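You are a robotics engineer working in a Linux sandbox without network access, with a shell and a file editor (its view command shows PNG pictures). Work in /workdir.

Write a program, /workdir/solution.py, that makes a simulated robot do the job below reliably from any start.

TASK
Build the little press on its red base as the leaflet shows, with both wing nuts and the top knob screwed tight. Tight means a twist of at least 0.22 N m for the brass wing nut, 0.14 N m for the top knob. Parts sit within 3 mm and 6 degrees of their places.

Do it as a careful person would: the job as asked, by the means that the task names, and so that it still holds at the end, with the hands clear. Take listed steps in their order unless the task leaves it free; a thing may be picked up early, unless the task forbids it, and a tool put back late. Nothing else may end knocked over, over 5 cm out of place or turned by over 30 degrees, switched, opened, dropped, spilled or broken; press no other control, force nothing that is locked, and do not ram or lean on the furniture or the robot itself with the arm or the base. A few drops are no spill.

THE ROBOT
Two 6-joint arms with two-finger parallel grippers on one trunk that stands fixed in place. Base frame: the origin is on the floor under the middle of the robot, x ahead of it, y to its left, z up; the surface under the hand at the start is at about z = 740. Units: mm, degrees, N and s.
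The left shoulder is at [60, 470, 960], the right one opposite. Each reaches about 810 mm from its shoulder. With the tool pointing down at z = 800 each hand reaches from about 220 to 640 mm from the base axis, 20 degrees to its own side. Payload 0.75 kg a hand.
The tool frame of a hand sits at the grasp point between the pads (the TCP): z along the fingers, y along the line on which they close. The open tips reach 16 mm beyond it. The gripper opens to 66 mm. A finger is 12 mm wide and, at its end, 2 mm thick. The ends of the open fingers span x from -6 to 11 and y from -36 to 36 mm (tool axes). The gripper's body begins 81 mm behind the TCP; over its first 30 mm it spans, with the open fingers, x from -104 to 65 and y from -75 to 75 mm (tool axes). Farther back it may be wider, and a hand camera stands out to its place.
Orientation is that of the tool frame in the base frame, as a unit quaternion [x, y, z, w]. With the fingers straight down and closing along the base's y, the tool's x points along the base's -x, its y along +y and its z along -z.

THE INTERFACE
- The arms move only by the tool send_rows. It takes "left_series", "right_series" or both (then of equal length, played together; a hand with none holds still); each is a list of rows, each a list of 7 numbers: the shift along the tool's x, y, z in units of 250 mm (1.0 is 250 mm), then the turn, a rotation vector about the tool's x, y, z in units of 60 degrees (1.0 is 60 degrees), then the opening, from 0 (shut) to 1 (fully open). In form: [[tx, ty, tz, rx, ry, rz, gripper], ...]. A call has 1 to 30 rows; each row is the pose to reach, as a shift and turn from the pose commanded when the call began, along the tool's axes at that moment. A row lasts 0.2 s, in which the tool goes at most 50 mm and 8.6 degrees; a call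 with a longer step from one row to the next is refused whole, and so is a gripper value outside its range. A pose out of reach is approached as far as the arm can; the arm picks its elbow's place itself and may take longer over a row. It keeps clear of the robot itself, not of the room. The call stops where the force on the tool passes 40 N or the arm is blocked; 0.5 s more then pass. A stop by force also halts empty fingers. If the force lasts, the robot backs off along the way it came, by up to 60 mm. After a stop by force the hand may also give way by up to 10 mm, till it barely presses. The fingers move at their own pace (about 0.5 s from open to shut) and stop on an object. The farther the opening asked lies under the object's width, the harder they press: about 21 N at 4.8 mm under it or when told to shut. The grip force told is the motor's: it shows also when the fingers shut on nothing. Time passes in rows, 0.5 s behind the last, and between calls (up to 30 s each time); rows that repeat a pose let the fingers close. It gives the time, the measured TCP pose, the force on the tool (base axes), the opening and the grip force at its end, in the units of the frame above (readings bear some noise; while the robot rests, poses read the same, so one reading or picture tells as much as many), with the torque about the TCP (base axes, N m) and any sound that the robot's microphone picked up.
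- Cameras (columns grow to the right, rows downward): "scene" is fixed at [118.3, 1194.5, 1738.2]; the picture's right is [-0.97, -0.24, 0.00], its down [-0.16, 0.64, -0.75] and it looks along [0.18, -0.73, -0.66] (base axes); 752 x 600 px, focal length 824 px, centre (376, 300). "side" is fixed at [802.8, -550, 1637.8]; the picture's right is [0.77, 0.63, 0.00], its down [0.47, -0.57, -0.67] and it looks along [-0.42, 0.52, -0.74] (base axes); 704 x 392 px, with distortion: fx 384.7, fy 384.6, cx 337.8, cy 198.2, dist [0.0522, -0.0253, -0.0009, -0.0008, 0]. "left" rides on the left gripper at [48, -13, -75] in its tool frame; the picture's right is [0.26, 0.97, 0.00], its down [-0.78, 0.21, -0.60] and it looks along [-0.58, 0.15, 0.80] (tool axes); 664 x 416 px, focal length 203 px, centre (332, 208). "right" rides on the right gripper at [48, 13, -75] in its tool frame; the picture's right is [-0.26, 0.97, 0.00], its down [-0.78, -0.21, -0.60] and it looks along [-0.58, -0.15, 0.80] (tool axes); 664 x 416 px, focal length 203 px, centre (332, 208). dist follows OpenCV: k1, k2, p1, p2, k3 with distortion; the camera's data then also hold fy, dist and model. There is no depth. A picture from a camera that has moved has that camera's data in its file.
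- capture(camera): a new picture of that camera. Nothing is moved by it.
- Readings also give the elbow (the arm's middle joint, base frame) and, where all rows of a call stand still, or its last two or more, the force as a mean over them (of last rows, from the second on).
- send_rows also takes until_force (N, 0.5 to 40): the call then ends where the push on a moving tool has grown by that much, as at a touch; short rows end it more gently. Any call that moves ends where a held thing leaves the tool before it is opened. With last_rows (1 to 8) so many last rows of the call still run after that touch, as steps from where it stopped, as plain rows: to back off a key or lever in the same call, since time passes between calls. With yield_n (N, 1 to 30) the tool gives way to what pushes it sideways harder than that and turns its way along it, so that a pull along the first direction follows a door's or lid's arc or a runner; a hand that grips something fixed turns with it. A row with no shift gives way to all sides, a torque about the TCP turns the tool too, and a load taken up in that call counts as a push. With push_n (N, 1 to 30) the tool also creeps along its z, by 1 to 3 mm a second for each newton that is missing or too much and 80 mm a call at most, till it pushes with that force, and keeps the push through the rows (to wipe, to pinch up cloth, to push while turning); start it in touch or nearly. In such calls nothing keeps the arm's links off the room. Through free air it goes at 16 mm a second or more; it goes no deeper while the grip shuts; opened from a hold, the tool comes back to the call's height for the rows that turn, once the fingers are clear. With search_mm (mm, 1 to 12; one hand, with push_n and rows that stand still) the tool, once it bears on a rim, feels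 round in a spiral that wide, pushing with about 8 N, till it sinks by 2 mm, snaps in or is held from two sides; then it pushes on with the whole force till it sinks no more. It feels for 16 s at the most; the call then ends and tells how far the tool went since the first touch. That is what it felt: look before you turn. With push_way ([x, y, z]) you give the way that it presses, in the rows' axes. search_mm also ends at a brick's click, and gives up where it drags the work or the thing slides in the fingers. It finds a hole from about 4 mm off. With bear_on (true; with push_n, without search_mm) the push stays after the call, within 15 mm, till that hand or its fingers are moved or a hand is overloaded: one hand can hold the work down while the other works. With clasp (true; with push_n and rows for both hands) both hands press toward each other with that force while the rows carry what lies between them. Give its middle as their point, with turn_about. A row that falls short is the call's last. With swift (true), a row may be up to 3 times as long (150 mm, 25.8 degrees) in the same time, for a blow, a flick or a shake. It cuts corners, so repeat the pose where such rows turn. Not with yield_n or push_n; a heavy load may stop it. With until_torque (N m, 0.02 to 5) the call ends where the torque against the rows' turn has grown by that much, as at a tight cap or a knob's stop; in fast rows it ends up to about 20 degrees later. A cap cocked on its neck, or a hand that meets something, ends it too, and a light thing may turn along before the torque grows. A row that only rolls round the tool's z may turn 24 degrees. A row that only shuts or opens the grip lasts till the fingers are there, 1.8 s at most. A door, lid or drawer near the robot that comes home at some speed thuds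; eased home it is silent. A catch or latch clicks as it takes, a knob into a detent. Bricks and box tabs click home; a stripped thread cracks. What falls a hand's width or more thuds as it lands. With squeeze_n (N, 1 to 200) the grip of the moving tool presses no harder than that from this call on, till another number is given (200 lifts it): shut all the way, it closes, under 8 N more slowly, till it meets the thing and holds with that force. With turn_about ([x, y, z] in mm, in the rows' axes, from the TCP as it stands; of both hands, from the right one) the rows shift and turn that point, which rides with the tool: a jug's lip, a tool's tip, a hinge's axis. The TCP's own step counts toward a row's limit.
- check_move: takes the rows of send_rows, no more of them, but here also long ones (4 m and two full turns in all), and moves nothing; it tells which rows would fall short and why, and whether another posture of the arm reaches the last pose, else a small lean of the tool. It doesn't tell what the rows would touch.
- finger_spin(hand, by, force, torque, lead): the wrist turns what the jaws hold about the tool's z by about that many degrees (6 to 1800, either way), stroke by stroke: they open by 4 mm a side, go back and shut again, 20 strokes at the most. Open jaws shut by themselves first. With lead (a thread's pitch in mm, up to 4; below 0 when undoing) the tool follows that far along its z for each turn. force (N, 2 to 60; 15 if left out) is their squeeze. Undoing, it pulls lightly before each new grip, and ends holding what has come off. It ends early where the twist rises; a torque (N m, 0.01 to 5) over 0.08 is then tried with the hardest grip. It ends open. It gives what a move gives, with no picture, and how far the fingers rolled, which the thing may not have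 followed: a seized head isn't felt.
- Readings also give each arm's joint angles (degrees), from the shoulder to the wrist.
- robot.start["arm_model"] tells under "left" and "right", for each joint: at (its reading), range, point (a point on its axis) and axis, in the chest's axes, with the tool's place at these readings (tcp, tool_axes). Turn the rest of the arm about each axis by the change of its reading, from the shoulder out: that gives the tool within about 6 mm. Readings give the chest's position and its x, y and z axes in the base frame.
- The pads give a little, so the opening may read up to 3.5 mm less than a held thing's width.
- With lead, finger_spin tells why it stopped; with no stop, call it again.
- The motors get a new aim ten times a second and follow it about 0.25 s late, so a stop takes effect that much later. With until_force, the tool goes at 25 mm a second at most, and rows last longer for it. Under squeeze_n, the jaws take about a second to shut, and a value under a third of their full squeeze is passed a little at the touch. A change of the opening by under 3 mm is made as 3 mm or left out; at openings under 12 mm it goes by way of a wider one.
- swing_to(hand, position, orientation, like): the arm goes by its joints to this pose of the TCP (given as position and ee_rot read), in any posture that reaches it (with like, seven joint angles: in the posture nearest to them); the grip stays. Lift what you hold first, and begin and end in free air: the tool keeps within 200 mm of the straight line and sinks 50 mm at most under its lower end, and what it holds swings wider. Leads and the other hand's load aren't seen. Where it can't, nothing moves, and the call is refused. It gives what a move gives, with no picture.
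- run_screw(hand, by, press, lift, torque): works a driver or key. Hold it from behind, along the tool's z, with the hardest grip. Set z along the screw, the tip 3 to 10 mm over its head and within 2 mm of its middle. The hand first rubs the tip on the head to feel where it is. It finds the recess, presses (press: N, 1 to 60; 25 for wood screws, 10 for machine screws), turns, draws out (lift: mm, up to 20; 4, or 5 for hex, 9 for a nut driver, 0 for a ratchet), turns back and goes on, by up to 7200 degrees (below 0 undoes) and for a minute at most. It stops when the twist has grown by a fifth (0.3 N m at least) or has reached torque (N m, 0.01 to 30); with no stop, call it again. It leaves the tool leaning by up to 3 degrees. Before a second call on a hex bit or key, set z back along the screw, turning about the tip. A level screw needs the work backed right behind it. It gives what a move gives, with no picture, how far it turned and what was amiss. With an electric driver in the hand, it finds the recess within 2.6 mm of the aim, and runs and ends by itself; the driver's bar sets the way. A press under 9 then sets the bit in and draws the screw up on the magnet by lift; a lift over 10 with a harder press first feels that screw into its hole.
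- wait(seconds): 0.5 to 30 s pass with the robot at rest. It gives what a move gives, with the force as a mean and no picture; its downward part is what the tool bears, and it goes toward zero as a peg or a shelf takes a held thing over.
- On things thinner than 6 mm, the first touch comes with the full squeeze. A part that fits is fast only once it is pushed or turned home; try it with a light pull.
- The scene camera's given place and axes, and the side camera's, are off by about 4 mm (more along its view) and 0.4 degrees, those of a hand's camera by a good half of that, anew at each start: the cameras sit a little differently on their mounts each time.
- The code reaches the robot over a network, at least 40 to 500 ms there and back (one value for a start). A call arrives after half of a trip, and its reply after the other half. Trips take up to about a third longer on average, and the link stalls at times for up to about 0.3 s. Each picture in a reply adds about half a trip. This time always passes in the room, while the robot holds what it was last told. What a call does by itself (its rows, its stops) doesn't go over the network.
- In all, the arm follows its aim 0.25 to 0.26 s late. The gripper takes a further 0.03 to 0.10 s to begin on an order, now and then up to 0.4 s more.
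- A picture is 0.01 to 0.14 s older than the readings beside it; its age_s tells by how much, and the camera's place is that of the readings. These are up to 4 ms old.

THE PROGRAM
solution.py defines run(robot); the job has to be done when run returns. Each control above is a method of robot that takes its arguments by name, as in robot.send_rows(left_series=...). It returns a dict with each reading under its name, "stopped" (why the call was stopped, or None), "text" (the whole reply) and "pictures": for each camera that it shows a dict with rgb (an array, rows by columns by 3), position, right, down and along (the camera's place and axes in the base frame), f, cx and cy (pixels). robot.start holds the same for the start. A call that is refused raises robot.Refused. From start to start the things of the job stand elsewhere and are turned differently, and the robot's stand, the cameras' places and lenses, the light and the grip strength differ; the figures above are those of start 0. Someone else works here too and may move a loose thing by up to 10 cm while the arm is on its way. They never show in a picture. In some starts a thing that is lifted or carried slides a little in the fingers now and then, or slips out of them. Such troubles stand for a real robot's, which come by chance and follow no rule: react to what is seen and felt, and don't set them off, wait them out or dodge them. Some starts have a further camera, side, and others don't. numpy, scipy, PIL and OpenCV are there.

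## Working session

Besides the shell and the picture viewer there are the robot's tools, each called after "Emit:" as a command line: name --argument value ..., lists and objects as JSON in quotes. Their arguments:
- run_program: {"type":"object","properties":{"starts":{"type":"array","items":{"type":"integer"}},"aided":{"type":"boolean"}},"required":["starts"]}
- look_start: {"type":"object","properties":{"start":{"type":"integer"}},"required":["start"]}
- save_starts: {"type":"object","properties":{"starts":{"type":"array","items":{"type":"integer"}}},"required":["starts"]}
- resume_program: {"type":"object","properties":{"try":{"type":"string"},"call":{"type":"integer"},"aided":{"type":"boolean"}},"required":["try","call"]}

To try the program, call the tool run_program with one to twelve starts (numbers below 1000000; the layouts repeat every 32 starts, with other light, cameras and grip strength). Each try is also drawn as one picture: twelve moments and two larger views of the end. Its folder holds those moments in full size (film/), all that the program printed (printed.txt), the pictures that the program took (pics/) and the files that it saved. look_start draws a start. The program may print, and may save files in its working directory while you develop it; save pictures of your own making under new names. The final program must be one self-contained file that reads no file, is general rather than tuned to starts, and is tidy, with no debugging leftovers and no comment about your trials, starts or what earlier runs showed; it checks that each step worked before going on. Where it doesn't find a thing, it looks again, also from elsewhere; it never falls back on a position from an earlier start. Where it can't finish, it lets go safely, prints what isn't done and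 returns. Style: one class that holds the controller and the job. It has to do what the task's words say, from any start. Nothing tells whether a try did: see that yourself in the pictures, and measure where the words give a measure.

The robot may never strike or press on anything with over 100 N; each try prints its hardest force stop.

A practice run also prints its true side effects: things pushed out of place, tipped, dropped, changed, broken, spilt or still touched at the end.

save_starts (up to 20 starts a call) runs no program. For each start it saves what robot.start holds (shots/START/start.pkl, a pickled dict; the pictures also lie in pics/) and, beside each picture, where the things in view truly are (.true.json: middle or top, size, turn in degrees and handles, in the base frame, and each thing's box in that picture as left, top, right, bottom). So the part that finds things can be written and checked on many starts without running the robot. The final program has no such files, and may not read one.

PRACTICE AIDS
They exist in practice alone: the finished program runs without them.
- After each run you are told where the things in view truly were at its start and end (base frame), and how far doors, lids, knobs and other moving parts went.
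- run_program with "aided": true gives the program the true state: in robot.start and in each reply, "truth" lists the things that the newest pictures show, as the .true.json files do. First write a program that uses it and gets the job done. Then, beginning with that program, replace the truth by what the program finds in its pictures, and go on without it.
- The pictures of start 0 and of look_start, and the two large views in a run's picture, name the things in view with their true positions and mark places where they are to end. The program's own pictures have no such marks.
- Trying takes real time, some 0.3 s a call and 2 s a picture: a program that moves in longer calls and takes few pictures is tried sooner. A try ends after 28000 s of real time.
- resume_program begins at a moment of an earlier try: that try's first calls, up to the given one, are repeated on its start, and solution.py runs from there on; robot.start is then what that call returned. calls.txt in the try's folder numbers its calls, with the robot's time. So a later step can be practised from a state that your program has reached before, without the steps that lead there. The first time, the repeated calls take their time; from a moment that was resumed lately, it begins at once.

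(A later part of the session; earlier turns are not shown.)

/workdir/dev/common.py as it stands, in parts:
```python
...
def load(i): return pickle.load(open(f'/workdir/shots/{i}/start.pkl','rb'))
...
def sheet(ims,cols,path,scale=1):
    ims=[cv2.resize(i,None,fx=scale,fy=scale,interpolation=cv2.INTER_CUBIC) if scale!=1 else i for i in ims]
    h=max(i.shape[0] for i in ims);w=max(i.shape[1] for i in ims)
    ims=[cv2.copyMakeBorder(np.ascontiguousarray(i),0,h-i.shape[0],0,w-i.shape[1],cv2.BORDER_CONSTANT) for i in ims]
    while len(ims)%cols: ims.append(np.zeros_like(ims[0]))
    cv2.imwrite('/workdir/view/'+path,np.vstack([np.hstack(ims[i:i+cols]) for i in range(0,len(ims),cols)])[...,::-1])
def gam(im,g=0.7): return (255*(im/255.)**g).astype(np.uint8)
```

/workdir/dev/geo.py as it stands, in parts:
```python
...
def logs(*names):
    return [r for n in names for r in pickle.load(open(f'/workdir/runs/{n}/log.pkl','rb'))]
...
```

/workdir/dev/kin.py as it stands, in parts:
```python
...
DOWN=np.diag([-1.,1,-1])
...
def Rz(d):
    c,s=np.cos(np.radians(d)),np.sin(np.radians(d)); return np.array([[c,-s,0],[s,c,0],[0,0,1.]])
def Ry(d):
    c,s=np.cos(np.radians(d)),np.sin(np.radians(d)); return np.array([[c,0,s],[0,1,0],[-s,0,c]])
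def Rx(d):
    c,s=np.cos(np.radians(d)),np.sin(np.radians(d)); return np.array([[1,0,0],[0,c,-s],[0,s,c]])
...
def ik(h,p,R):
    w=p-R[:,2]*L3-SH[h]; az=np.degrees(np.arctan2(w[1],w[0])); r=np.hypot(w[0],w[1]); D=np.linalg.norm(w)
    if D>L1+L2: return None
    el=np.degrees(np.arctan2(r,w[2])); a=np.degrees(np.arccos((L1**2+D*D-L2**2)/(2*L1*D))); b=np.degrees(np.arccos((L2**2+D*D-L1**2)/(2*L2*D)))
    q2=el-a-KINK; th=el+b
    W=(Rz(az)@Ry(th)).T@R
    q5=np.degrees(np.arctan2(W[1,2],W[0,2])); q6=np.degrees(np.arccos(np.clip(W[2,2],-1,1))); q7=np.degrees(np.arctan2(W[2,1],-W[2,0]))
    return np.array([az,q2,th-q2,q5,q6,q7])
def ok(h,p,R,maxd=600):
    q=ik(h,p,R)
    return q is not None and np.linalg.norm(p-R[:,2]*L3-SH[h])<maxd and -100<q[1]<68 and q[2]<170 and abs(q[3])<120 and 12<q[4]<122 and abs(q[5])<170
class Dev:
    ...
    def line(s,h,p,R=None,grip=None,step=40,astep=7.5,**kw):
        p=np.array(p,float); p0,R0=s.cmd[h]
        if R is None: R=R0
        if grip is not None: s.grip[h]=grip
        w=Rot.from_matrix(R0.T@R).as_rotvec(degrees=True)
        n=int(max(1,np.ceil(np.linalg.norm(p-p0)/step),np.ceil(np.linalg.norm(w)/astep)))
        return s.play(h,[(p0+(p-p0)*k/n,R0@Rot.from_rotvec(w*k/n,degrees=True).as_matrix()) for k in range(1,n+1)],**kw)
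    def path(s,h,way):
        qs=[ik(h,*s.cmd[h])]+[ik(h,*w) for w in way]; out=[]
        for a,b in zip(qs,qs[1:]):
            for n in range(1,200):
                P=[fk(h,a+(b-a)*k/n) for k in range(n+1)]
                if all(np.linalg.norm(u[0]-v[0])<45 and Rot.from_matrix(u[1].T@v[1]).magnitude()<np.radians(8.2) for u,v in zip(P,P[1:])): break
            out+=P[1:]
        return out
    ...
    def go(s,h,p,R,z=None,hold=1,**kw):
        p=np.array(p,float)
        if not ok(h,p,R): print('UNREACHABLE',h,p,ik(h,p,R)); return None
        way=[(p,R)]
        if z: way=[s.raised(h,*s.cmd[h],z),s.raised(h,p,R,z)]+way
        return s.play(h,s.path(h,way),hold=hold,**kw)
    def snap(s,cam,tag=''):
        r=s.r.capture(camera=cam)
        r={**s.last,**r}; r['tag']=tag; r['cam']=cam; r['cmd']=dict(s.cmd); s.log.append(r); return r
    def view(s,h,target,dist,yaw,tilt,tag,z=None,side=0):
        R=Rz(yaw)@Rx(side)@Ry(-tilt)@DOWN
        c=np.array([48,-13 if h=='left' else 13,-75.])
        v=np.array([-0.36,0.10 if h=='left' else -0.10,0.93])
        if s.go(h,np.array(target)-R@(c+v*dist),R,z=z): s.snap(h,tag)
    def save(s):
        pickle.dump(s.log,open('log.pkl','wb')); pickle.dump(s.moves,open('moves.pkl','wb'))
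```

```bash
cd /workdir; cat dev/joint.py; cat solution.py; ls runs/* | head -60; ls view | head -100
```

```text
from geo import *
import time
np.set_printoptions(suppress=True,linewidth=200)
MAKE=dict(base=base,stave=stave,beam=beam,wheel=wheel,nut=nut,knob=knob,hoop=hoop,plate=plate)
def kind(n): return [k for k in MAKE if k in n][0]
def seen(v,C,objs,shapes):
    out=[]
    for j,(k,W) in enumerate(objs):
        T=inv(C)@W; P=app(T,shapes[k].verts)
        if (P[:,2]>15).any() and v.inside(v.project(P[P[:,2]>15])).any(): out.append((j,shapes[k],T))
    return out
def scene_edges(v,C,objs,shapes,reach,most=500):
    S=seen(v,C,objs,shapes); out=[]
    for j,sh,T in S:
        idx,u,n,e,w=outline(v,sh,T,[(s,t) for i,s,t in S if i!=j],most)
        if len(idx)<5: continue
        d,q=find_edges(v,u,n,e,reach); P=app(T,sh.points[idx])
        w=w*np.minimum(1,2*v.f/P[:,2])
        out.append((j,T,idx,P,n,d,w,q))
    return out
def fit_camera(v,C,objs,shapes,reaches):
    for reach in reaches:
        E=scene_edges(v,C,objs,shapes,reach,200)
        if not E: return C,0,np.eye(6)
        P,n,d,w,q=[np.concatenate([e[k] for e in E]) for k in(3,4,5,6,7)]; J=jac(v,P,n,np.zeros(3)); x=np.zeros(6)
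        for it in range(8):
            r=d-J@x; W=w*q/(1+(r/(.3*reach))**2)**2; H=J.T@(J*W[:,None])+np.diag(1/np.array([8,8,8,3,3,3.])**2); x=np.linalg.solve(H,J.T@(W*d))
        C=C@inv(twist(x))
    return C,(w*q*np.exp(-.5*(r/.7)**2)).sum()/w.sum(),H
def joint(views,Cs,objs,W0,par,free,reach):
    shapes={k:Shape(MAKE[k](par[k]),2) for k in MAKE}; col={}; dP={}; N=0
    for k in MAKE:
        col[k]=N+np.arange(len(free[k])); N+=len(free[k]); sh=shapes[k]
        dP[k]=np.array([(sh.place(np.vstack([p[0] for p in MAKE[k]({**par[k],a:par[k][a]+.01})]))-sh.points)/.01 for a in free[k]])
    n0=N; N+=3*len(objs); n1=N; N+=6*len(views); data=[]
    for i,(v,C) in enumerate(zip(views,Cs)):
        for j,T,idx,P,n,d,w,q in scene_edges(v,C,objs,shapes,reach):
            k=objs[j][0]; J=jac(v,P,n,np.zeros(3)); G=np.einsum('knj,nj->nk',dP[k][:,idx]@T[:3,:3].T,J[:,:3])
            Jo=jac(v,P,n,T[:3,3]); Jo=np.c_[Jo[:,:3]@C[:3,:3].T,Jo[:,3:]@C[:3,:3].T][:,[0,1,5]]
            data.append((np.r_[col[k],n0+3*j+np.arange(3),n1+6*i+np.arange(6)],np.c_[G,Jo,J],d,w*q))
    pw=np.r_[np.full(n0,1/1.),np.concatenate([[1e-3]*3 if k=='base' else [20,20,20] for k,_ in objs]),np.tile([.02,.02,.02,.2,.2,.2],len(views))]
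    x0=np.zeros(N)
    for j,(k,W) in enumerate(objs): x0[n0+3*j:n0+3*j+3]=np.r_[W0[j][:2,3]-W[:2,3],untwist(pose(R=W0[j][:3,:3]@W[:3,:3].T))[5]]
    x=np.zeros(N)
    for it in range(8):
        H=np.diag(pw); g=pw*x0
        for ix,A,d,w in data:
            r=d-A@x[ix]; W=w/(1+(r/(.3*reach))**2)**2; H[np.ix_(ix,ix)]+=A.T@(A*W[:,None]); g[ix]+=A.T@(W*d)
        x=np.linalg.solve(H,g)
    for k in MAKE:
        for a,dx in zip(free[k],x[col[k]]): par[k][a]=round(float(par[k][a]+dx),2)
    for j,(k,W) in enumerate(objs):
        a=x[n0+3*j:n0+3*j+3]; objs[j]=(k,nudge(W,np.array([a[0],a[1],0,0,0,a[2]]),W[:3,3].copy()))
    for i in range(len(views)): Cs[i]=Cs[i]@inv(twist(x[n1+6*i:n1+6*i+6]))
def handviews(L):
    out=[]
    for r in L:
        if r['cam'] in('left','right'):
            v=View(r['pictures'][r['cam']]); darkmask(v); v.r={k:x for k,x in r.items() if k!='pictures'}; out.append(v)
    return out
def first_camera(v,objs,shapes):
    best=[]
    S=sorted(seen(v,v.T,objs,shapes),key=lambda s:-np.ptp(s[1].verts,axis=0).max()/np.linalg.norm(s[2][:3,3]))[:3]
    for j,sh,T in S:
        T2,s=shift_search(v,sh,T,24); C=objs[j][1]@inv(T2); best.append(fit_camera(v,C,objs,shapes,(10,6,4,2))[:2])
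    return max(best,key=lambda b:b[1]) if best else (v.T,0)
import sys; sys.path.insert(0,'/workdir/dev')
from kin import *
def run(robot):
    d=Dev(robot)
    B=np.array([413,55,760.])
    d.go('right',[300,-400,1050],DOWN)
    h='left'
    for dist,yaw,tilt in [(300,-50,0),(300,-140,0),(300,40,0),(300,100,0),(300,170,0),(330,-50,-15),(330,-50,25),(290,0,20),(290,-100,30)]:
        d.view(h,B,dist,yaw,tilt,'base')
    d.view(h,B+[0,0,60],280,-20,55,'base')
    d.view(h,B+[0,90,130],110,-20,55,'stud',z=1000)
    d.view(h,B+[0,90,130],110,-90,50,'stud',z=1000)
    d.view(h,B,150,0,0,'base',z=1000)
    d.view(h,B+[30,0,0],135,0,0,'base')
    d.view(h,B+[30,0,0],150,0,20,'base')
    d.line(h,d.cmd[h][0]+[0,0,150])
    d.view(h,[471,288,750],125,0,0,'plate',z=1000)
    d.view(h,[471,288,755],130,-20,50,'plate')
    for yaw,tilt in [(10,0),(100,0),(10,45),(55,40),(100,45)]:
        d.view(h,[296,545,800],140,yaw,tilt,'stave',z=950)
    d.view(h,[258,379,790],150,-30,45,'stave',z=950)
    d.view(h,[517,142,780],160,-66,45,'stave',z=950)
    d.go(h,[680,200,930],Rz(-20)@Ry(-40)@DOWN,z=1000); d.snap(h,'leaflet')
    d.go(h,[480,450,800],DOWN,z=1000)
    for g in (1,.6,.3,.12,0):
        d.line(h,[480,450,800],grip=g,hold=3); d.snap(h,'fingers')
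    d.line(h,[420,450,950],grip=1)
    d.go(h,[400,80,1000],DOWN)
    p=d.cmd[h][0].copy()
    for ax in (2,0,1):
        for k in list(range(2,21,2))+list(range(18,-1,-2)):
            e=np.zeros(3);e[ax]=k
            d.line(h,p+e,quiet=True)
    for k in range(4):
        d.last=robot.wait(seconds=1); print(d.last['left_position'],d.last['left_contact_force'])
    d.go(h,[300,400,1050],DOWN)
    h='right'
    d.view(h,[361,-326,748],200,0,0,'hoop')
    d.view(h,[361,-326,748],180,20,50,'hoop')
    for yaw,tilt in [(45,0),(135,0),(45,50),(100,45)]:
        d.view(h,[377,-133,749],118,yaw,tilt,'nut',z=930)
    d.view(h,[476,-106,746],130,30,50,'wheel',z=930)
    d.view(h,[515,-244,751],120,20,60,'knob',z=930)
    d.view(h,[602,-274,840],110,4,60,'spindle',z=950)
    d.view(h,[602,-274,790],200,4,60,'beam')
    d.view(h,[602,-274,840],130,4,0,'spindle',z=950)
    d.view(h,[602,-274,840],130,90,10,'spindle',z=950)
    for dist,yaw,tilt in [(300,50,20),(300,0,30),(300,100,30),(300,50,45)]:
        d.view(h,B,dist,yaw,tilt,'base',z=1000)
    d.go('right',[300,-400,1050],DOWN)
    d.snap('scene')
    d.save()
runs/003_start5:
pics

runs/004_start0:
calls.txt
film
film.png
log.pkl
pics
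printed.txt
solution.py

runs/005_start0:
calls.txt
film
film.png
log.pkl
moves.pkl
pics
printed.txt
solution.py
a.png
b.png
c.png
```

View /workdir/start0/pics/000_scene.png

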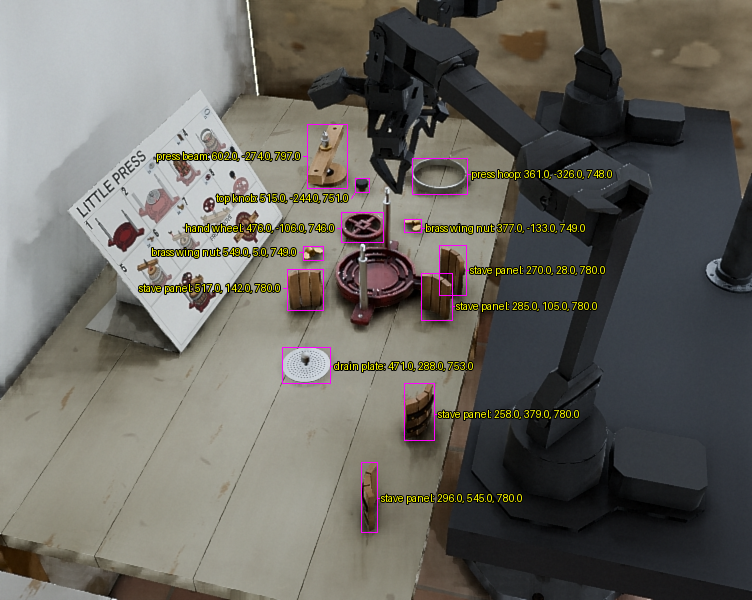

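```bash
cd /workdir; cat dev/lib0.py; cat dev/e1.py | head -60; python3 -c "
import sys; sys.path.insert(0,'dev')
from common import *
s=load(0); print(s.keys()); print(s['arm_model']['left']); print({k:v for k,v in s['pictures']['left'].items() if k!='rgb'}); print(s['left_position'],s['left_ee_rot'])
"
```

```text
import pickle, time
import numpy as np, cv2
from scipy.spatial.transform import Rotation as Rot
DOWN=np.diag([-1.,1,-1])
def rot(axis,deg): return Rot.from_rotvec(np.radians(deg)*np.asarray(axis,float)/np.linalg.norm(axis)).as_matrix()
class Dev:
    def __init__(s,robot):
        s.r=robot; s.last=robot.start; s.log=[]
        s.cmd={h:s.meas(h) for h in('left','right')}
        s.grip={'left':1.,'right':1.}
    def meas(s,h): return np.array(s.last[h+'_position']),Rot.from_quat(s.last[h+'_ee_rot']).as_matrix()
    def go(s,h,p,R,grip=None,step=40,astep=7.5,hold=1,**kw):
        p=np.array(p,float)
        if grip is not None: s.grip[h]=grip
        while True:
            p0,R0=s.cmd[h]
            d=R0.T@(p-p0); w=Rot.from_matrix(R0.T@R).as_rotvec(degrees=True)
            n=int(max(1,np.ceil(np.linalg.norm(d)/step),np.ceil(np.linalg.norm(w)/astep)))
            m=min(n,30-hold)
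            rows=[[*(d*k/n/250),*(w*k/n/60),s.grip[h]] for k in range(1,m+1)]
            rows+=[rows[-1]]*hold
            s.last=s.r.send_rows(**{h+'_series':[[float(v) for v in r] for r in rows]},**kw)
            s.cmd[h]=(p0+R0@d*m/n,R0@Rot.from_rotvec(w*m/n,degrees=True).as_matrix())
            if m==n or s.last['stopped']: break
        pm,Rm=s.meas(h)
        print(h,'cmd',s.cmd[h][0].round(1),'err',(pm-s.cmd[h][0]).round(1),Rot.from_matrix(Rm@s.cmd[h][1].T).as_rotvec(degrees=True).round(1),'F',s.last[h+'_contact_force'],'t',s.last['time_s'],s.last['stopped'])
        return s.last
    def snap(s,cam,tag=''):
        r=s.r.capture(camera=cam); s.last=r
        r=dict(r); r['tag']=tag; r['cam']=cam; r['cmd']=dict(s.cmd); s.log.append(r); return r
    def save(s):
        pickle.dump(s.log,open('log.pkl','wb'))
def run(robot):
    import os
    print(os.getcwd(), os.path.exists('/workdir/dev/lib0.py'), os.cpu_count())
    d=Dev(robot)
    T={}
    for t in robot.start['truth']['things'] if isinstance(robot.start['truth'],dict) else robot.start['truth']:
        T.setdefault(t['name'],[]).append(t)
    print(T)
    d.go('right',[340,-330,1050],DOWN)
    print(d.last['text']); print([k for k in d.last], list(d.last['pictures']))
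    B=np.array([413,55,760.])
    def view(h,target,dist,yaw,tilt,tag):
        R=rot([0,0,1],yaw)@rot([0,1,0],-tilt)@DOWN
        c=np.array([48,-13 if h=='left' else 13,-75.])
        v=np.array([-0.30,0.08 if h=='left' else -0.08,0.95])
        p=np.array(target)-R@(c+v*dist)
        d.go(h,p,R); d.snap(h,tag)
    view('left',B,300,-50,0,'base')
    view('left',B,240,-50,0,'base')
    view('left',B,240,-10,0,'base')
    view('left',B,170,0,0,'base')
    view('left',B,130,0,0,'base')
    view('left',B,300,0,0,'base')
    view('left',B,260,-90,0,'base')
    view('left',B+[0,0,50],240,-50,30,'base')
    d.go('left',[500,150,1050],DOWN)
    d.go('left',[690,100,960],rot([0,0,1],-25)@rot([0,1,0],-35)@DOWN); d.snap('left','leaflet')
    d.go('left',[500,250,1000],DOWN)
    view('left',[471,288,750],130,0,0,'plate')
    view('left',[471,288,750],150,-40,35,'plate')
    d.go('left',[400,350,1000],DOWN)
    view('left',[296,545,790],150,10,0,'stave')
    view('left',[296,545,790],150,100,0,'stave')
    d.go('left',[400,450,1000],DOWN)
    view('left',[258,379,790],150,-30,0,'stave')
    d.go('left',[400,350,1000],DOWN)
    view('left',[517,142,780],170,-66,35,'stave')
    d.go('left',[400,350,1050],DOWN)
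    view('right',[361,-326,748],170,0,0,'hoop')
    d.go('right',[400,-250,950],DOWN)
    view('right',[377,-133,749],120,45,0,'nut')
    view('right',[377,-133,749],120,90,30,'nut')
    view('right',[476,-106,746],130,45,0,'wheel')
    view('right',[515,-244,751],125,45,0,'knob')
    view('right',[515,-244,751],130,20,35,'knob')
    d.go('right',[450,-274,950],DOWN)
    view('right',[602,-274,820],170,4,0,'beam')
    view('right',[602,-274,800],170,4,40,'beam')
    d.go('right',[400,-300,1050],DOWN)
    d.snap('scene')
    d.save()
dict_keys(['stopped', 'text', 'time_s', 'left_position', 'left_ee_rot', 'left_contact_force', 'left_ft_torque', 'left_finger_gap', 'left_grasp_force', 'left_joint angles', 'left_elbow', 'right_position', 'right_ee_rot', 'right_contact_force', 'right_ft_torque', 'right_finger_gap', 'right_grasp_force', 'right_joint angles', 'right_elbow', 'chest position', 'chest axes', 'pictures', 'arm_model'])
{'at': [37.86, -2.99, 0.0, 79.68, 0.05, 104.12, 37.77], 'range': [[-175.0, 175.0], [-104.0, 70.0], [0.0, 0.0], [2.0, 178.0], [-175.0, 175.0], [-105.0, 126.0], [-175.0, 175.0]], 'point': [[60.0, 470.0, -48.0], [60.0, 470.0, 0.0], [60.0, 470.0, 0.0], [94.6, 443.1, 302.7], [248.3, 323.7, 348.7], [325.1, 263.9, 371.8], [323.9, 264.8, 267.0]], 'axis': [[0.0, 0.0, -1.0], [0.6137, 0.7895, 0.0], [0.0, 0.0, 0.0], [0.6137, 0.7895, 0.0], [-0.7683, 0.5972, -0.2302], [0.6139, 0.7894, -0.0009], [0.0117, -0.008, 0.9999]], 'slides': [False, False, False, False, False, False, False], 'tcp': [322.8, 265.5, 172.0], 'tool_axes': [[-0.9999, 0.001, 0.0109], [0.0011, 1.0, 0.008], [-0.0109, 0.008, -0.9999]]}
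{'position': array([ 276.1,  252.6, 1207.3]), 'right': array([-0.2552,  0.9668,  0.0116]), 'down': array([0.7834, 0.1997, 0.5885]), 'along': array([ 0.5667,  0.1593, -0.8084]), 'f': 203.0, 'cx': 332.0, 'cy': 208.0, 'age_s': 0.034}
[322.7, 265.4, 1132.2] [0.001, 1.0, 0.004, -0.005]
```

```bash
cd /workdir; cat > solution.py <<'EOF'
import sys,os,time; sys.path.insert(0,'/workdir/dev')
from kin import *
def run(robot):
    print(os.getcwd(),time.time())
    d=Dev(robot)
    P={'left':[250,560,1080],'right':[250,-560,1080]}
    for h in P: d.go(h,P[h],DOWN,quiet=True)
    for c in ('scene','side'):
        if c in robot.start['pictures']: d.snap(c,'clear')
    for h,s in (('left',1),('right',-1)):
        for x,y,dist,yaw,tilt,side in [(400,480,310,0,0,0),(600,380,330,-10,20,0),(380,200,310,-110,0,0),(470,0,330,-50,20,0),(450,0,340,40,0,-20),(450,0,340,-140,0,20)]:
            d.view(h,[x,y*s,750],dist,yaw*s,tilt,'survey',side=side*s)
        d.go(h,P[h],DOWN,quiet=True)
    if os.getcwd().endswith('start0'):
        d.go('left',[360,120,980],DOWN)
        d.view('right',[360,120,1030],300,80,45,'aim')
        for yaw in (0,-45,-90,-135,-180,45,90):
            d.go('left',[360,120,980],Rz(yaw)@DOWN,quiet=True); d.snap('right','grip')
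        d.go('left',[360,120,980],Rz(-90)@DOWN,quiet=True)
        d.view('right',[360,120,1000],200,80,52,'aim')
        for yaw,g in ((-90,1),(-90,0),(0,0),(0,1),(90,1),(90,.15)):
            d.line('left',[360,120,980],Rz(yaw)@DOWN,grip=g,hold=3,quiet=True); d.snap('right','grip')
        d.go('right',P['right'],DOWN)
        h='left'
        d.go(h,[450,450,800],DOWN,z=1000)
        d.line(h,[450,450,780],grip=0,hold=2)
        r=d.line(h,[450,450,730],until_force=4); print(r['text'])
        for k in range(2):
            r=d.last=robot.send_rows(left_series=[[0,0,0,0,0,0,0]]); print(r['left_position'],r['left_contact_force'])
        r=d.last=robot.send_rows(left_series=[[0,0,-.1,0,0,0,0],[0,0,-.2,0,0,0,0]]); print(r['left_position'],r['left_ee_rot'],r['left_contact_force'])
        r=d.last=robot.send_rows(left_series=[[0,0,.1,0,0,0,0]]); print(r['left_position'],r['left_ee_rot'],r['left_contact_force'])
        r=d.last=robot.swing_to(hand='left',position=[450,450,780],orientation=[0,1,0,0]); print(r['text'])
        d.cmd[h]=(np.array([450,450,780.]),DOWN)
        d.line(h,[450,450,830]); d.line(h,[450,450,780])
        for z in (765,760,755,750,745,740,735,730): d.line(h,[450,450,z])
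        d.line(h,[450,450,830])
        print(robot.check_move(left_series=[[-2,0,0,0,0,0,0]])['text'])
    d.save()
    print(time.time())
EOF
cd dev; python3 -c "
from kin import *
for h,s in (('left',1),('right',-1)):
  for x,y,dist,yaw,tilt,side in [(400,480,310,0,0,0),(600,380,330,-10,20,0),(380,200,310,-110,0,0),(470,0,330,-50,20,0),(450,0,340,40,0,-20),(450,0,340,-140,0,20)]:
    R=Rz(yaw*s)@Rx(side*s)@Ry(-tilt)@DOWN
    c=np.array([48,-13 if h=='left' else 13,-75.]); v=np.array([-0.36,0.10 if h=='left' else -0.10,0.93])
    p=np.array([x,y*s,750])-R@(c+v*dist); q=ik(h,p,R); print(h,p.round(),q if q is None else q.round(),ok(h,p,R))
print(ik('left',np.array([250,560,1080.]),DOWN))
for tg,dist,yaw,tilt in (([360,120,1030],300,80,45),([360,120,1000],200,80,52)):
    h='right';R=Rz(yaw)@Ry(-tilt)@DOWN; p=np.array(tg)-R@(c+v*dist); print(p,ik(h,p,R),ok(h,p,R))
for yaw in (0,-45,-90,-135,-180,45,90): print(ik('left',np.array([360,120,980.]),Rz(yaw)@DOWN))
"
```

```text
left [336. 462. 963.] [ -2. -12. 122.   0.  70.  -2.] True
left [453. 386. 944.] [-13.   0. 115.   1.  45.  -3.] True
left [385. 266. 963.] [-32.   7. 100.   0.  73.  78.] True
left [361.  99. 944.] [-51.  14.  97.   1.  49.  -1.] True
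left [353.   0. 984.] [ -59.   26.   69.    3.   65. -100.] True
left [441. 126. 969.] [-41.  19.  84.  -4.  57. 101.] True
right [ 336. -462.  963.] [  2. -12. 122.   0.  70.   2.] True
right [ 453. -386.  944.] [ 13.   0. 115.  -1.  45.   3.] True
right [ 385. -266.  963.] [ 32.   7. 100.   0.  73. -78.] True
right [361. -99. 944.] [51. 14. 97. -1. 49.  1.] True
right [353.  -0. 984.] [ 59.  26.  69.  -3.  65. 100.] True
right [ 441. -126.  969.] [  41.   19.   84.    4.   57. -101.] True
[ 25.34617594 -28.1303614  112.93835351   0.          95.19200789
  25.34617594]
[ 310.84228795  -60.88814042 1131.82337649] [ 50.01708573  -1.44897826  89.19027947  25.80880063  54.25817743
 -37.96841076] True
[ 335.35167581   20.52380053 1049.42616567] [ 53.5150661   12.72305142  90.15461133  38.42529397  34.433503
 -50.25072179] True
[-49.39870535  20.98812658  76.40556688   0.          82.60630654
 -49.39870535]
[-49.39870535  20.98812658  76.40556688   0.          82.60630654
  -4.39870535]
[-49.39870535  20.98812658  76.40556688   0.          82.60630654
  40.60129465]
[-49.39870535  20.98812658  76.40556688   0.          82.60630654
  85.60129465]
[-49.39870535  20.98812658  76.40556688   0.          82.60630654
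 130.60129465]
[-49.39870535  20.98812658  76.40556688   0.          82.60630654
 -94.39870535]
[ -49.39870535   20.98812658   76.40556688    0.           82.60630654
 -139.39870535]
```

```bash
cd /workdir; sed -i "s/d.view('right',\[360,120,1000\],200,80,52,'aim')/d.view('right',[360,120,985],235,80,55,'aim')/" solution.py
```

```text
(no output)
```

Emit:
run_program --starts '[0,14,11,5]' --aided true

```text
start 0: the program ran to its end; ended at 125 s after 83 calls; force stops 1, the hardest at 42 N; side effects: none; picture: runs/006_start0/film.png
truly, at the start (base frame, mm): drain plate middle [471.0, 288.0, 753.0], turned -15.0 degrees; stave panel middle [270.0, 28.0, 780.0], turned -128.0 degrees; stave panel middle [517.0, 142.0, 780.0], turned -66.0 degrees; stave panel middle [296.0, 545.0, 780.0], turned 10.0 degrees; stave panel middle [285.0, 105.0, 780.0], turned -111.0 degrees; stave panel middle [258.0, 379.0, 780.0], turned 150.0 degrees; press hoop middle [361.0, -326.0, 748.0], turned -128.0 degrees; press beam middle [602.0, -274.0, 797.0], turned -86.0 degrees; hand wheel middle [476.0, -106.0, 746.0], turned 157.0 degrees; brass wing nut middle [377.0, -133.0, 749.0], turned 135.0 degrees; brass wing nut middle [549.0, 5.0, 749.0], turned -129.0 degrees; top knob middle [515.0, -244.0, 751.0], turned 50.0 degrees
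truly, at the end (base frame, mm): drain plate middle [471.0, 288.0, 753.0], turned -15.0 degrees; stave panel middle [270.0, 28.0, 780.0], turned -128.0 degrees; stave panel middle [517.0, 142.0, 780.0], turned -66.0 degrees; stave panel middle [296.0, 545.0, 780.0], turned 10.0 degrees; stave panel middle [285.0, 105.0, 780.0], turned -111.0 degrees; stave panel middle [258.0, 379.0, 780.0], turned 150.0 degrees; press hoop middle [361.0, -326.0, 748.0], turned -128.0 degrees; press beam middle [602.0, -274.0, 797.0], turned -86.0 degrees; hand wheel middle [476.0, -106.0, 746.0], turned 157.0 degrees; brass wing nut middle [377.0, -133.0, 749.0], turned 135.0 degrees; brass wing nut middle [549.0, 5.0, 749.0], turned -129.0 degrees; top knob middle [515.0, -244.0, 751.0], turned 50.0 degrees
 asked; the commanded pose now lies on the row's line, as far along as the tool got
[452.8, 447.3, 755.8] [2.6, 0.3, 2.2]
[452.7, 447.3, 755.8] [4.0, 1.0, 1.3]
[448.2, 446.9, 796.9] [-0.002, 1.0, -0.007, -0.004] [0.6, 0.1, -8.0]
[453.1, 446.9, 784.2] [-0.003, 1.0, -0.007, 0.006] [-2.8, 0.5, 3.4]
time_s: 115.2
left_position: [450.3, 449.6, 778.7]
left_ee_rot: [0.001, 1.0, 0.0, -0.001]
left_contact_force: [1.9, -0.2, 3.5]
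left_ft_torque: [-0.08, -0.25, 0.05]
left_finger_gap: 0.0
left_grasp_force: 15.6
left_joint angles: [3.0, 27.0, 0.0, 110.7, 0.1, 42.5, 2.8]
left_elbow: [248.9, 460.0, 1199.9]
right_position: [251.4, -559.9, 1075.5]
right_ee_rot: [-0.003, 1.0, 0.01, 0.003]
right_contact_force: [-1.0, 0.0, -0.9]
right_ft_torque: [0.12, 0.03, -0.01]
right_finger_gap: 65.9
right_grasp_force: 0.2
right_joint angles: [-26.3, -27.7, 0.0, 113.5, 1.2, 94.5, -26.6]
right_elbow: [-18.0, -432.0, 1253.0]
chest position: [0.2, 0.1, 959.9]
chest axes: [[1.0, 0.0, 0.0], [0.0, 1.0, 0.0], [0.0, 0.0, 1.0]]
left cmd [450. 450. 830.] err [ -8.4  -0.2 -13.3] [ 0.1  2.1 -0.2] F [-0.6, -0.4, -8.2] gap 0.0 t 116.2 None
left cmd [450. 450. 780.] err [-2.   0.   0.2] [ 0.   0.5 -0.2] F [2.0, 0.0, 3.9] gap 0.0 t 117.1 None
left cmd [450. 450. 765.] err [-2.1  0.1 -0.8] [ 0.1  0.5 -0.2] F [1.7, 0.4, 3.6] gap 0.0 t 117.9 None
left cmd [450. 450. 760.] err [-1.9  0.  -0.6] [ 0.1  0.5 -0.2] F [2.9, -0.3, 5.3] gap 0.0 t 118.7 None
left cmd [450. 450. 755.] err [-2.   0.1  0.9] [ 0.1  0.5 -0.2] F [0.8, 0.9, 12.2] gap 0.0 t 119.4 None
left cmd [450. 450. 750.] err [-1.8  0.2  5.7] [ 0.1  0.3 -0.2] F [-4.8, 0.8, 24.4] gap 0.0 t 120.2 None
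left cmd [450. 450. 745.] err [-1.6  0.3 10.5] [ 0.1  0.2 -0.2] F [-11.3, 1.0, 37.6] gap 0.0 t 121.0 None
left cmd [450. 450. 740.] err [-1.4  0.1 16. ] [-0.2  0.1 -0.1] F [0.9, 0.6, 0.7] gap 0.0 t 121.8 stopped in row 1 (left hand): the force on the tool passed its limit at 42 N (the readings are from after the stop); the commanded pose is now the measured one
left cmd [450. 450. 735.] err [-0.4  0.3 20.7] [-0.2 -0.2  0. ] F [-3.0, -0.4, 10.8] gap 0.0 t 122.6 None
left cmd [450. 450. 730.] err [-0.2  0.4 25.5] [-0.2 -0.3  0. ] F [-7.2, 0.4, 23.0] gap 0.4 t 123.3 None
left cmd [450. 450. 830.] err [-6.3  0.2  6.8] [-0.1  1.1 -0.2] F [-0.7, -0.2, -6.6] gap 0.0 t 124.5 None
left hand would fall short: row 1 (row 1: joint 2 at its end (1 is at the shoulder); short by 288.0 mm and 0.0 degrees; no clear posture reaches the last pose from here)
1798331581.7444153

start 14: the program ran to its end; ended at 59 s after 30 calls; force stops 0; side effects: none; picture: runs/006_start14/film.png
truly, at the start (base frame, mm): drain plate middle [688.0, 270.0, 753.0], turned -48.0 degrees; stave panel middle [473.0, 270.0, 780.0], turned -78.0 degrees; stave panel middle [370.0, 359.0, 780.0], turned -11.0 degrees; stave panel middle [468.0, 203.0, 780.0], turned -75.0 degrees; stave panel middle [425.0, 475.0, 780.0], turned -160.0 degrees; stave panel middle [636.0, 129.0, 780.0], turned -29.0 degrees; press hoop middle [390.0, -281.0, 748.0], turned 163.0 degrees; press beam middle [628.0, -57.0, 797.0], turned -158.0 degrees; hand wheel middle [581.0, -320.0, 746.0], turned 65.0 degrees; brass wing nut middle [443.0, 122.0, 749.0], turned -90.0 degrees; brass wing nut middle [380.0, 7.0, 749.0], turned -88.0 degrees; top knob middle [401.0, -79.0, 751.0], turned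 55.0 degrees
truly, at the end (base frame, mm): drain plate middle [688.0, 270.0, 753.0], turned -48.0 degrees; stave panel middle [473.0, 270.0, 780.0], turned -78.0 degrees; stave panel middle [370.0, 359.0, 780.0], turned -11.0 degrees; stave panel middle [468.0, 203.0, 780.0], turned -75.0 degrees; stave panel middle [425.0, 475.0, 780.0], turned -160.0 degrees; stave panel middle [636.0, 129.0, 780.0], turned -29.0 degrees; press hoop middle [390.0, -281.0, 748.0], turned 163.0 degrees; press beam middle [628.0, -57.0, 797.0], turned -158.0 degrees; hand wheel middle [581.0, -320.0, 746.0], turned 65.0 degrees; brass wing nut middle [443.0, 122.0, 749.0], turned -90.0 degrees; brass wing nut middle [380.0, 7.0, 749.0], turned -88.0 degrees; top knob middle [401.0, -79.0, 751.0], turned 55.0 degrees
/workdir/runs/006_start14 1798331437.1134863
left cmd [336.4 462.  963.3] err [-0.1 -0.6  2.3] [-0.9 -0.3  0.1] F [1.2, 1.1, 5.4] gap 66.0 t 10.0 None
left cmd [452.9 385.6 943.7] err [-4.4  1.3 -1.3] [-0.7  0.6  0.2] F [-6.9, 2.4, -0.6] gap 66.0 t 12.1 None
left cmd [384.8 265.9 963.3] err [-1.3  1.2  0.2] [-0.1  0.2  0.4] F [-8.6, 5.8, -1.9] gap 66.0 t 16.0 None
left cmd [360.9  98.9 943.7] err [-2.   3.3  0.1] [ 0.4  0.2 -0.1] F [-7.3, 9.1, -1.3] gap 66.0 t 18.9 None
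left cmd [3.527e+02 3.000e-01 9.838e+02] err [-0.6  1.9 -0.4] [ 0.2 -0.  -0.1] F [-6.8, 11.1, -3.5] gap 66.0 t 22.6 None
left cmd [441.3 126.1 969.5] err [ 0.1 -1.8 -8.4] [ 0.6  0.8 -0.1] F [11.4, -9.8, -0.3] gap 66.0 t 28.4 None
right cmd [ 336.4 -462.   963.3] err [0.4 1.  2. ] [ 1.1 -0.5  0.1] F [0.4, -0.8, 6.0] gap 66.0 t 35.3 None
right cmd [ 452.9 -385.6  943.7] err [-4.5 -1.1 -2.5] [ 0.8  0.9 -0.2] F [-9.7, -2.1, -0.9] gap 66.0 t 37.3 None
right cmd [ 384.8 -265.9  963.3] err [-1.7 -1.5 -1. ] [ 0.4  0.3 -0.5] F [-10.9, -6.5, -3.7] gap 66.0 t 41.2 None
right cmd [360.9 -98.9 943.7] err [-2.7 -2.5 -0.1] [-0.4  0.5  0.2] F [-7.6, -9.4, 0.2] gap 66.0 t 44.0 None
right cmd [ 3.527e+02 -3.000e-01  9.838e+02] err [-0.9 -1.3  1. ] [ 0.1  0.2 -0.1] F [-9.5, -15.5, -5.3] gap 66.0 t 47.7 None
right cmd [ 441.3 -126.1  969.5] err [ 0.3  0.7 -9.3] [-0.5  0.8  0.1] F [13.3, 12.9, 2.0] gap 66.0 t 53.6 None
1798331503.442183

start 11: the program ran to its end; ended at 55 s after 30 calls; force stops 0; side effects: none; picture: runs/006_start11/film.png
truly, at the start (base frame, mm): drain plate middle [579.0, -182.0, 753.0], turned 51.0 degrees; stave panel middle [429.0, 220.0, 780.0], turned -170.0 degrees; stave panel middle [354.0, 44.0, 780.0], turned 127.0 degrees; stave panel middle [359.0, 305.0, 780.0], turned 118.0 degrees; stave panel middle [544.0, 10.0, 780.0], turned -132.0 degrees; stave panel middle [612.0, 118.0, 780.0], turned 155.0 degrees; press hoop middle [342.0, -361.0, 748.0], turned 99.0 degrees; press beam middle [530.0, -434.0, 797.0], turned 59.0 degrees; hand wheel middle [540.0, -622.0, 746.0], turned 23.0 degrees; brass wing nut middle [284.0, -206.0, 749.0], turned -171.0 degrees; brass wing nut middle [470.0, -260.0, 749.0], turned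 -148.0 degrees; top knob middle [385.0, -670.0, 751.0], turned 176.0 degrees
truly, at the end (base frame, mm): drain plate middle [579.0, -182.0, 753.0], turned 51.0 degrees; stave panel middle [429.0, 220.0, 780.0], turned -170.0 degrees; stave panel middle [354.0, 44.0, 780.0], turned 127.0 degrees; stave panel middle [359.0, 305.0, 780.0], turned 118.0 degrees; stave panel middle [544.0, 10.0, 780.0], turned -132.0 degrees; stave panel middle [612.0, 118.0, 780.0], turned 155.0 degrees; press hoop middle [342.0, -361.0, 748.0], turned 99.0 degrees; press beam middle [530.0, -434.0, 797.0], turned 59.0 degrees; hand wheel middle [540.0, -622.0, 746.0], turned 23.0 degrees; brass wing nut middle [284.0, -206.0, 749.0], turned -171.0 degrees; brass wing nut middle [470.0, -260.0, 749.0], turned -148.0 degrees; top knob middle [385.0, -670.0, 751.0], turned 176.0 degrees; scrap tray middle [420.0, 800.0, 754.0], turned -90.0 degrees
/workdir/runs/006_start11 1798331434.4388874
left cmd [336.4 462.  963.3] err [-1.   0.7  0.4] [-1.  -0.2  0.1] F [1.4, 0.8, 5.3] gap 65.9 t 9.7 None
left cmd [452.9 385.6 943.7] err [-5.8  0.8 -3.8] [-1.1  0.8  0.2] F [-9.2, 2.7, -1.1] gap 65.9 t 11.7 None
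left cmd [384.8 265.9 963.3] err [-1.5  2.4 -0.2] [-0.6  0.4  0.2] F [-10.9, 7.2, -3.5] gap 65.9 t 15.3 None
left cmd [360.9  98.9 943.7] err [-3.2  2.5  1.5] [-0.4  0.4 -0.1] F [-6.1, 8.2, 0.8] gap 65.9 t 17.9 None
left cmd [3.527e+02 3.000e-01 9.838e+02] err [-0.4  2.8  1.6] [-0.4  0.1 -0. ] F [-8.1, 13.9, -3.1] gap 65.9 t 21.3 None
left cmd [441.3 126.1 969.5] err [ 0.  -0.6 -6.9] [0.3 1.  0.1] F [12.7, -11.0, 0.7] gap 65.9 t 26.9 None
right cmd [ 336.4 -462.   963.3] err [-0.4  1.9  3.5] [ 0.5 -0.3  0.1] F [0.8, -0.1, 3.8] gap 65.9 t 33.4 None
right cmd [ 452.9 -385.6  943.7] err [-4.3 -0.4 -1.3] [ 0.1  0.6 -0.1] F [-8.7, -2.1, 0.3] gap 65.9 t 35.2 None
right cmd [ 384.8 -265.9  963.3] err [-0.7 -0.8  0.5] [ 0.1  0.1 -0.2] F [-8.4, -5.1, -2.9] gap 65.9 t 38.9 None
right cmd [360.9 -98.9 943.7] err [-0.2 -2.4  0.1] [-0.4  0.1  0.2] F [-6.4, -7.9, -0.7] gap 65.9 t 41.5 None
right cmd [ 3.527e+02 -3.000e-01  9.838e+02] err [ 0.6 -1.2 -1.2] [-0.5 -0.1 -0.2] F [-7.6, -12.2, -2.9] gap 65.9 t 44.9 None
right cmd [ 441.3 -126.1  969.5] err [ 0.5  0.8 -9.7] [-0.8  0.9 -0.3] F [13.7, 10.8, -0.6] gap 65.9 t 50.5 None
1798331499.5924485

start 5: the program ran to its end; ended at 60 s after 30 calls; force stops 0; side effects: none; picture: runs/006_start5/film.png
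truly, at the start (base frame, mm): drain plate middle [673.0, 314.0, 753.0], turned 46.0 degrees; stave panel middle [647.0, 148.0, 780.0], turned 41.0 degrees; stave panel middle [524.0, 130.0, 780.0], turned -117.0 degrees; stave panel middle [410.0, 101.0, 780.0], turned -37.0 degrees; stave panel middle [459.0, 258.0, 780.0], turned -129.0 degrees; stave panel middle [291.0, 42.0, 780.0], turned -25.0 degrees; press hoop middle [602.0, -348.0, 748.0], turned -34.0 degrees; press beam middle [602.0, -120.0, 797.0], turned 62.0 degrees; hand wheel middle [392.0, -238.0, 746.0], turned 147.0 degrees; brass wing nut middle [347.0, 71.0, 749.0], turned -84.0 degrees; brass wing nut middle [577.0, 52.0, 749.0], turned 115.0 degrees; top knob middle [487.0, -370.0, 751.0], turned 104.0 degrees
truly, at the end (base frame, mm): drain plate middle [673.0, 314.0, 753.0], turned 46.0 degrees; stave panel middle [647.0, 148.0, 780.0], turned 41.0 degrees; stave panel middle [524.0, 130.0, 780.0], turned -117.0 degrees; stave panel middle [410.0, 101.0, 780.0], turned -37.0 degrees; stave panel middle [459.0, 258.0, 780.0], turned -129.0 degrees; stave panel middle [291.0, 42.0, 780.0], turned -25.0 degrees; press hoop middle [602.0, -348.0, 748.0], turned -34.0 degrees; press beam middle [602.0, -120.0, 797.0], turned 62.0 degrees; hand wheel middle [392.0, -238.0, 746.0], turned 147.0 degrees; brass wing nut middle [347.0, 71.0, 749.0], turned -84.0 degrees; brass wing nut middle [577.0, 52.0, 749.0], turned 115.0 degrees; top knob middle [487.0, -370.0, 751.0], turned 104.0 degrees
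/workdir/runs/006_start5 1798331437.83238
left cmd [336.4 462.  963.3] err [ 1.  -0.3  3.8] [-0.5 -0.2  0. ] F [-0.1, 0.2, 4.4] gap 66.0 t 10.0 None
left cmd [452.9 385.6 943.7] err [-3.2 -1.2 -2. ] [-0.5  0.7 -0. ] F [-5.7, 1.9, 0.4] gap 66.0 t 12.2 None
left cmd [384.8 265.9 963.3] err [-1.3  0.7 -0.5] [-0.2  0.   0.3] F [-7.8, 5.5, -1.6] gap 66.0 t 16.2 None
left cmd [360.9  98.9 943.7] err [-2.7  1.8  0.5] [0.1 0.1 0. ] F [-5.6, 7.3, 0.6] gap 66.0 t 19.2 None
left cmd [3.527e+02 3.000e-01 9.838e+02] err [0.3 1.1 0.3] [ 0.2  0.2 -0.2] F [-7.9, 13.1, -3.9] gap 66.0 t 22.9 None
left cmd [441.3 126.1 969.5] err [ 0.8 -0.9 -8.1] [0.7 0.8 0. ] F [10.4, -9.0, -0.4] gap 66.0 t 28.9 None
right cmd [ 336.4 -462.   963.3] err [-1.   1.9  2.1] [ 0.8 -0.3 -0.1] F [1.6, -0.6, 5.1] gap 66.0 t 35.9 None
right cmd [ 452.9 -385.6  943.7] err [-2.8  0.4 -2. ] [0.5 0.5 0. ] F [-5.9, -1.0, 1.6] gap 66.0 t 38.1 None
right cmd [ 384.8 -265.9  963.3] err [-1.9 -1.4 -0.1] [ 0.4 -0.2 -0.3] F [-6.4, -4.2, -3.1] gap 66.0 t 42.1 None
right cmd [360.9 -98.9 943.7] err [-2.2 -2.2  0.6] [-0.4  0.1 -0.1] F [-7.7, -9.0, -0.5] gap 66.0 t 45.0 None
right cmd [ 3.527e+02 -3.000e-01  9.838e+02] err [ 0.2 -2.6 -0.4] [-0.  -0.  -0.2] F [-8.9, -14.9, -4.8] gap 66.0 t 48.8 None
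right cmd [ 441.3 -126.1  969.5] err [ 0.5  0.9 -7.4] [-0.4  0.6  0.1] F [13.1, 11.4, 0.2] gap 66.0 t 54.8 None
1798331505.6593733
```

```bash
cd /workdir; ls runs; for r in runs/00[6-9]*; do head -1 $r/printed.txt; tail -1 $r/printed.txt; done
```

```text
003_start5
004_start0
005_start0
006_start0
006_start11
006_start14
006_start5
/workdir/runs/006_start0 1798331438.7821984
1798331581.7444153
/workdir/runs/006_start11 1798331434.4388874
1798331499.5924485
/workdir/runs/006_start14 1798331437.1134863
1798331503.442183
/workdir/runs/006_start5 1798331437.83238
1798331505.6593733
```

```bash
cd /workdir
grep -n "stopped in row" runs/006_start0/printed.txt | cut -c1-400; cd dev; python3 -c "
from geo import *
L=logs('006_start0')
G=[r for r in L if r['tag'] in('grip','aim')]
print(len(G))
sheet([gam(r['pictures']['right']['rgb'][0:260,150:550],.55) for r in G],4,'a.png',1.2)
"
```

```text
20:left cmd [450. 450. 730.] err [ 2.8 -2.7 25.8] [-0.7 -0.5  0.3] F [3.7, -0.1, 3.5] gap 0.0 t 111.1 stopped in row 2 (left hand): the force on the tool changed by as much as was asked; the commanded pose now lies on the row's line, as far along as the tool got
41:stopped in row 2 (left hand): the force on the tool changed by as much as was asked; the commanded pose now lies on the row's line, as far along as the tool got
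72:left cmd [450. 450. 740.] err [-1.4  0.1 16. ] [-0.2  0.1 -0.1] F [0.9, 0.6, 0.7] gap 0.0 t 121.8 stopped in row 1 (left hand): the force on the tool passed its limit at 42 N (the readings are from after the stop); the commanded pose is now the measured one
15
```

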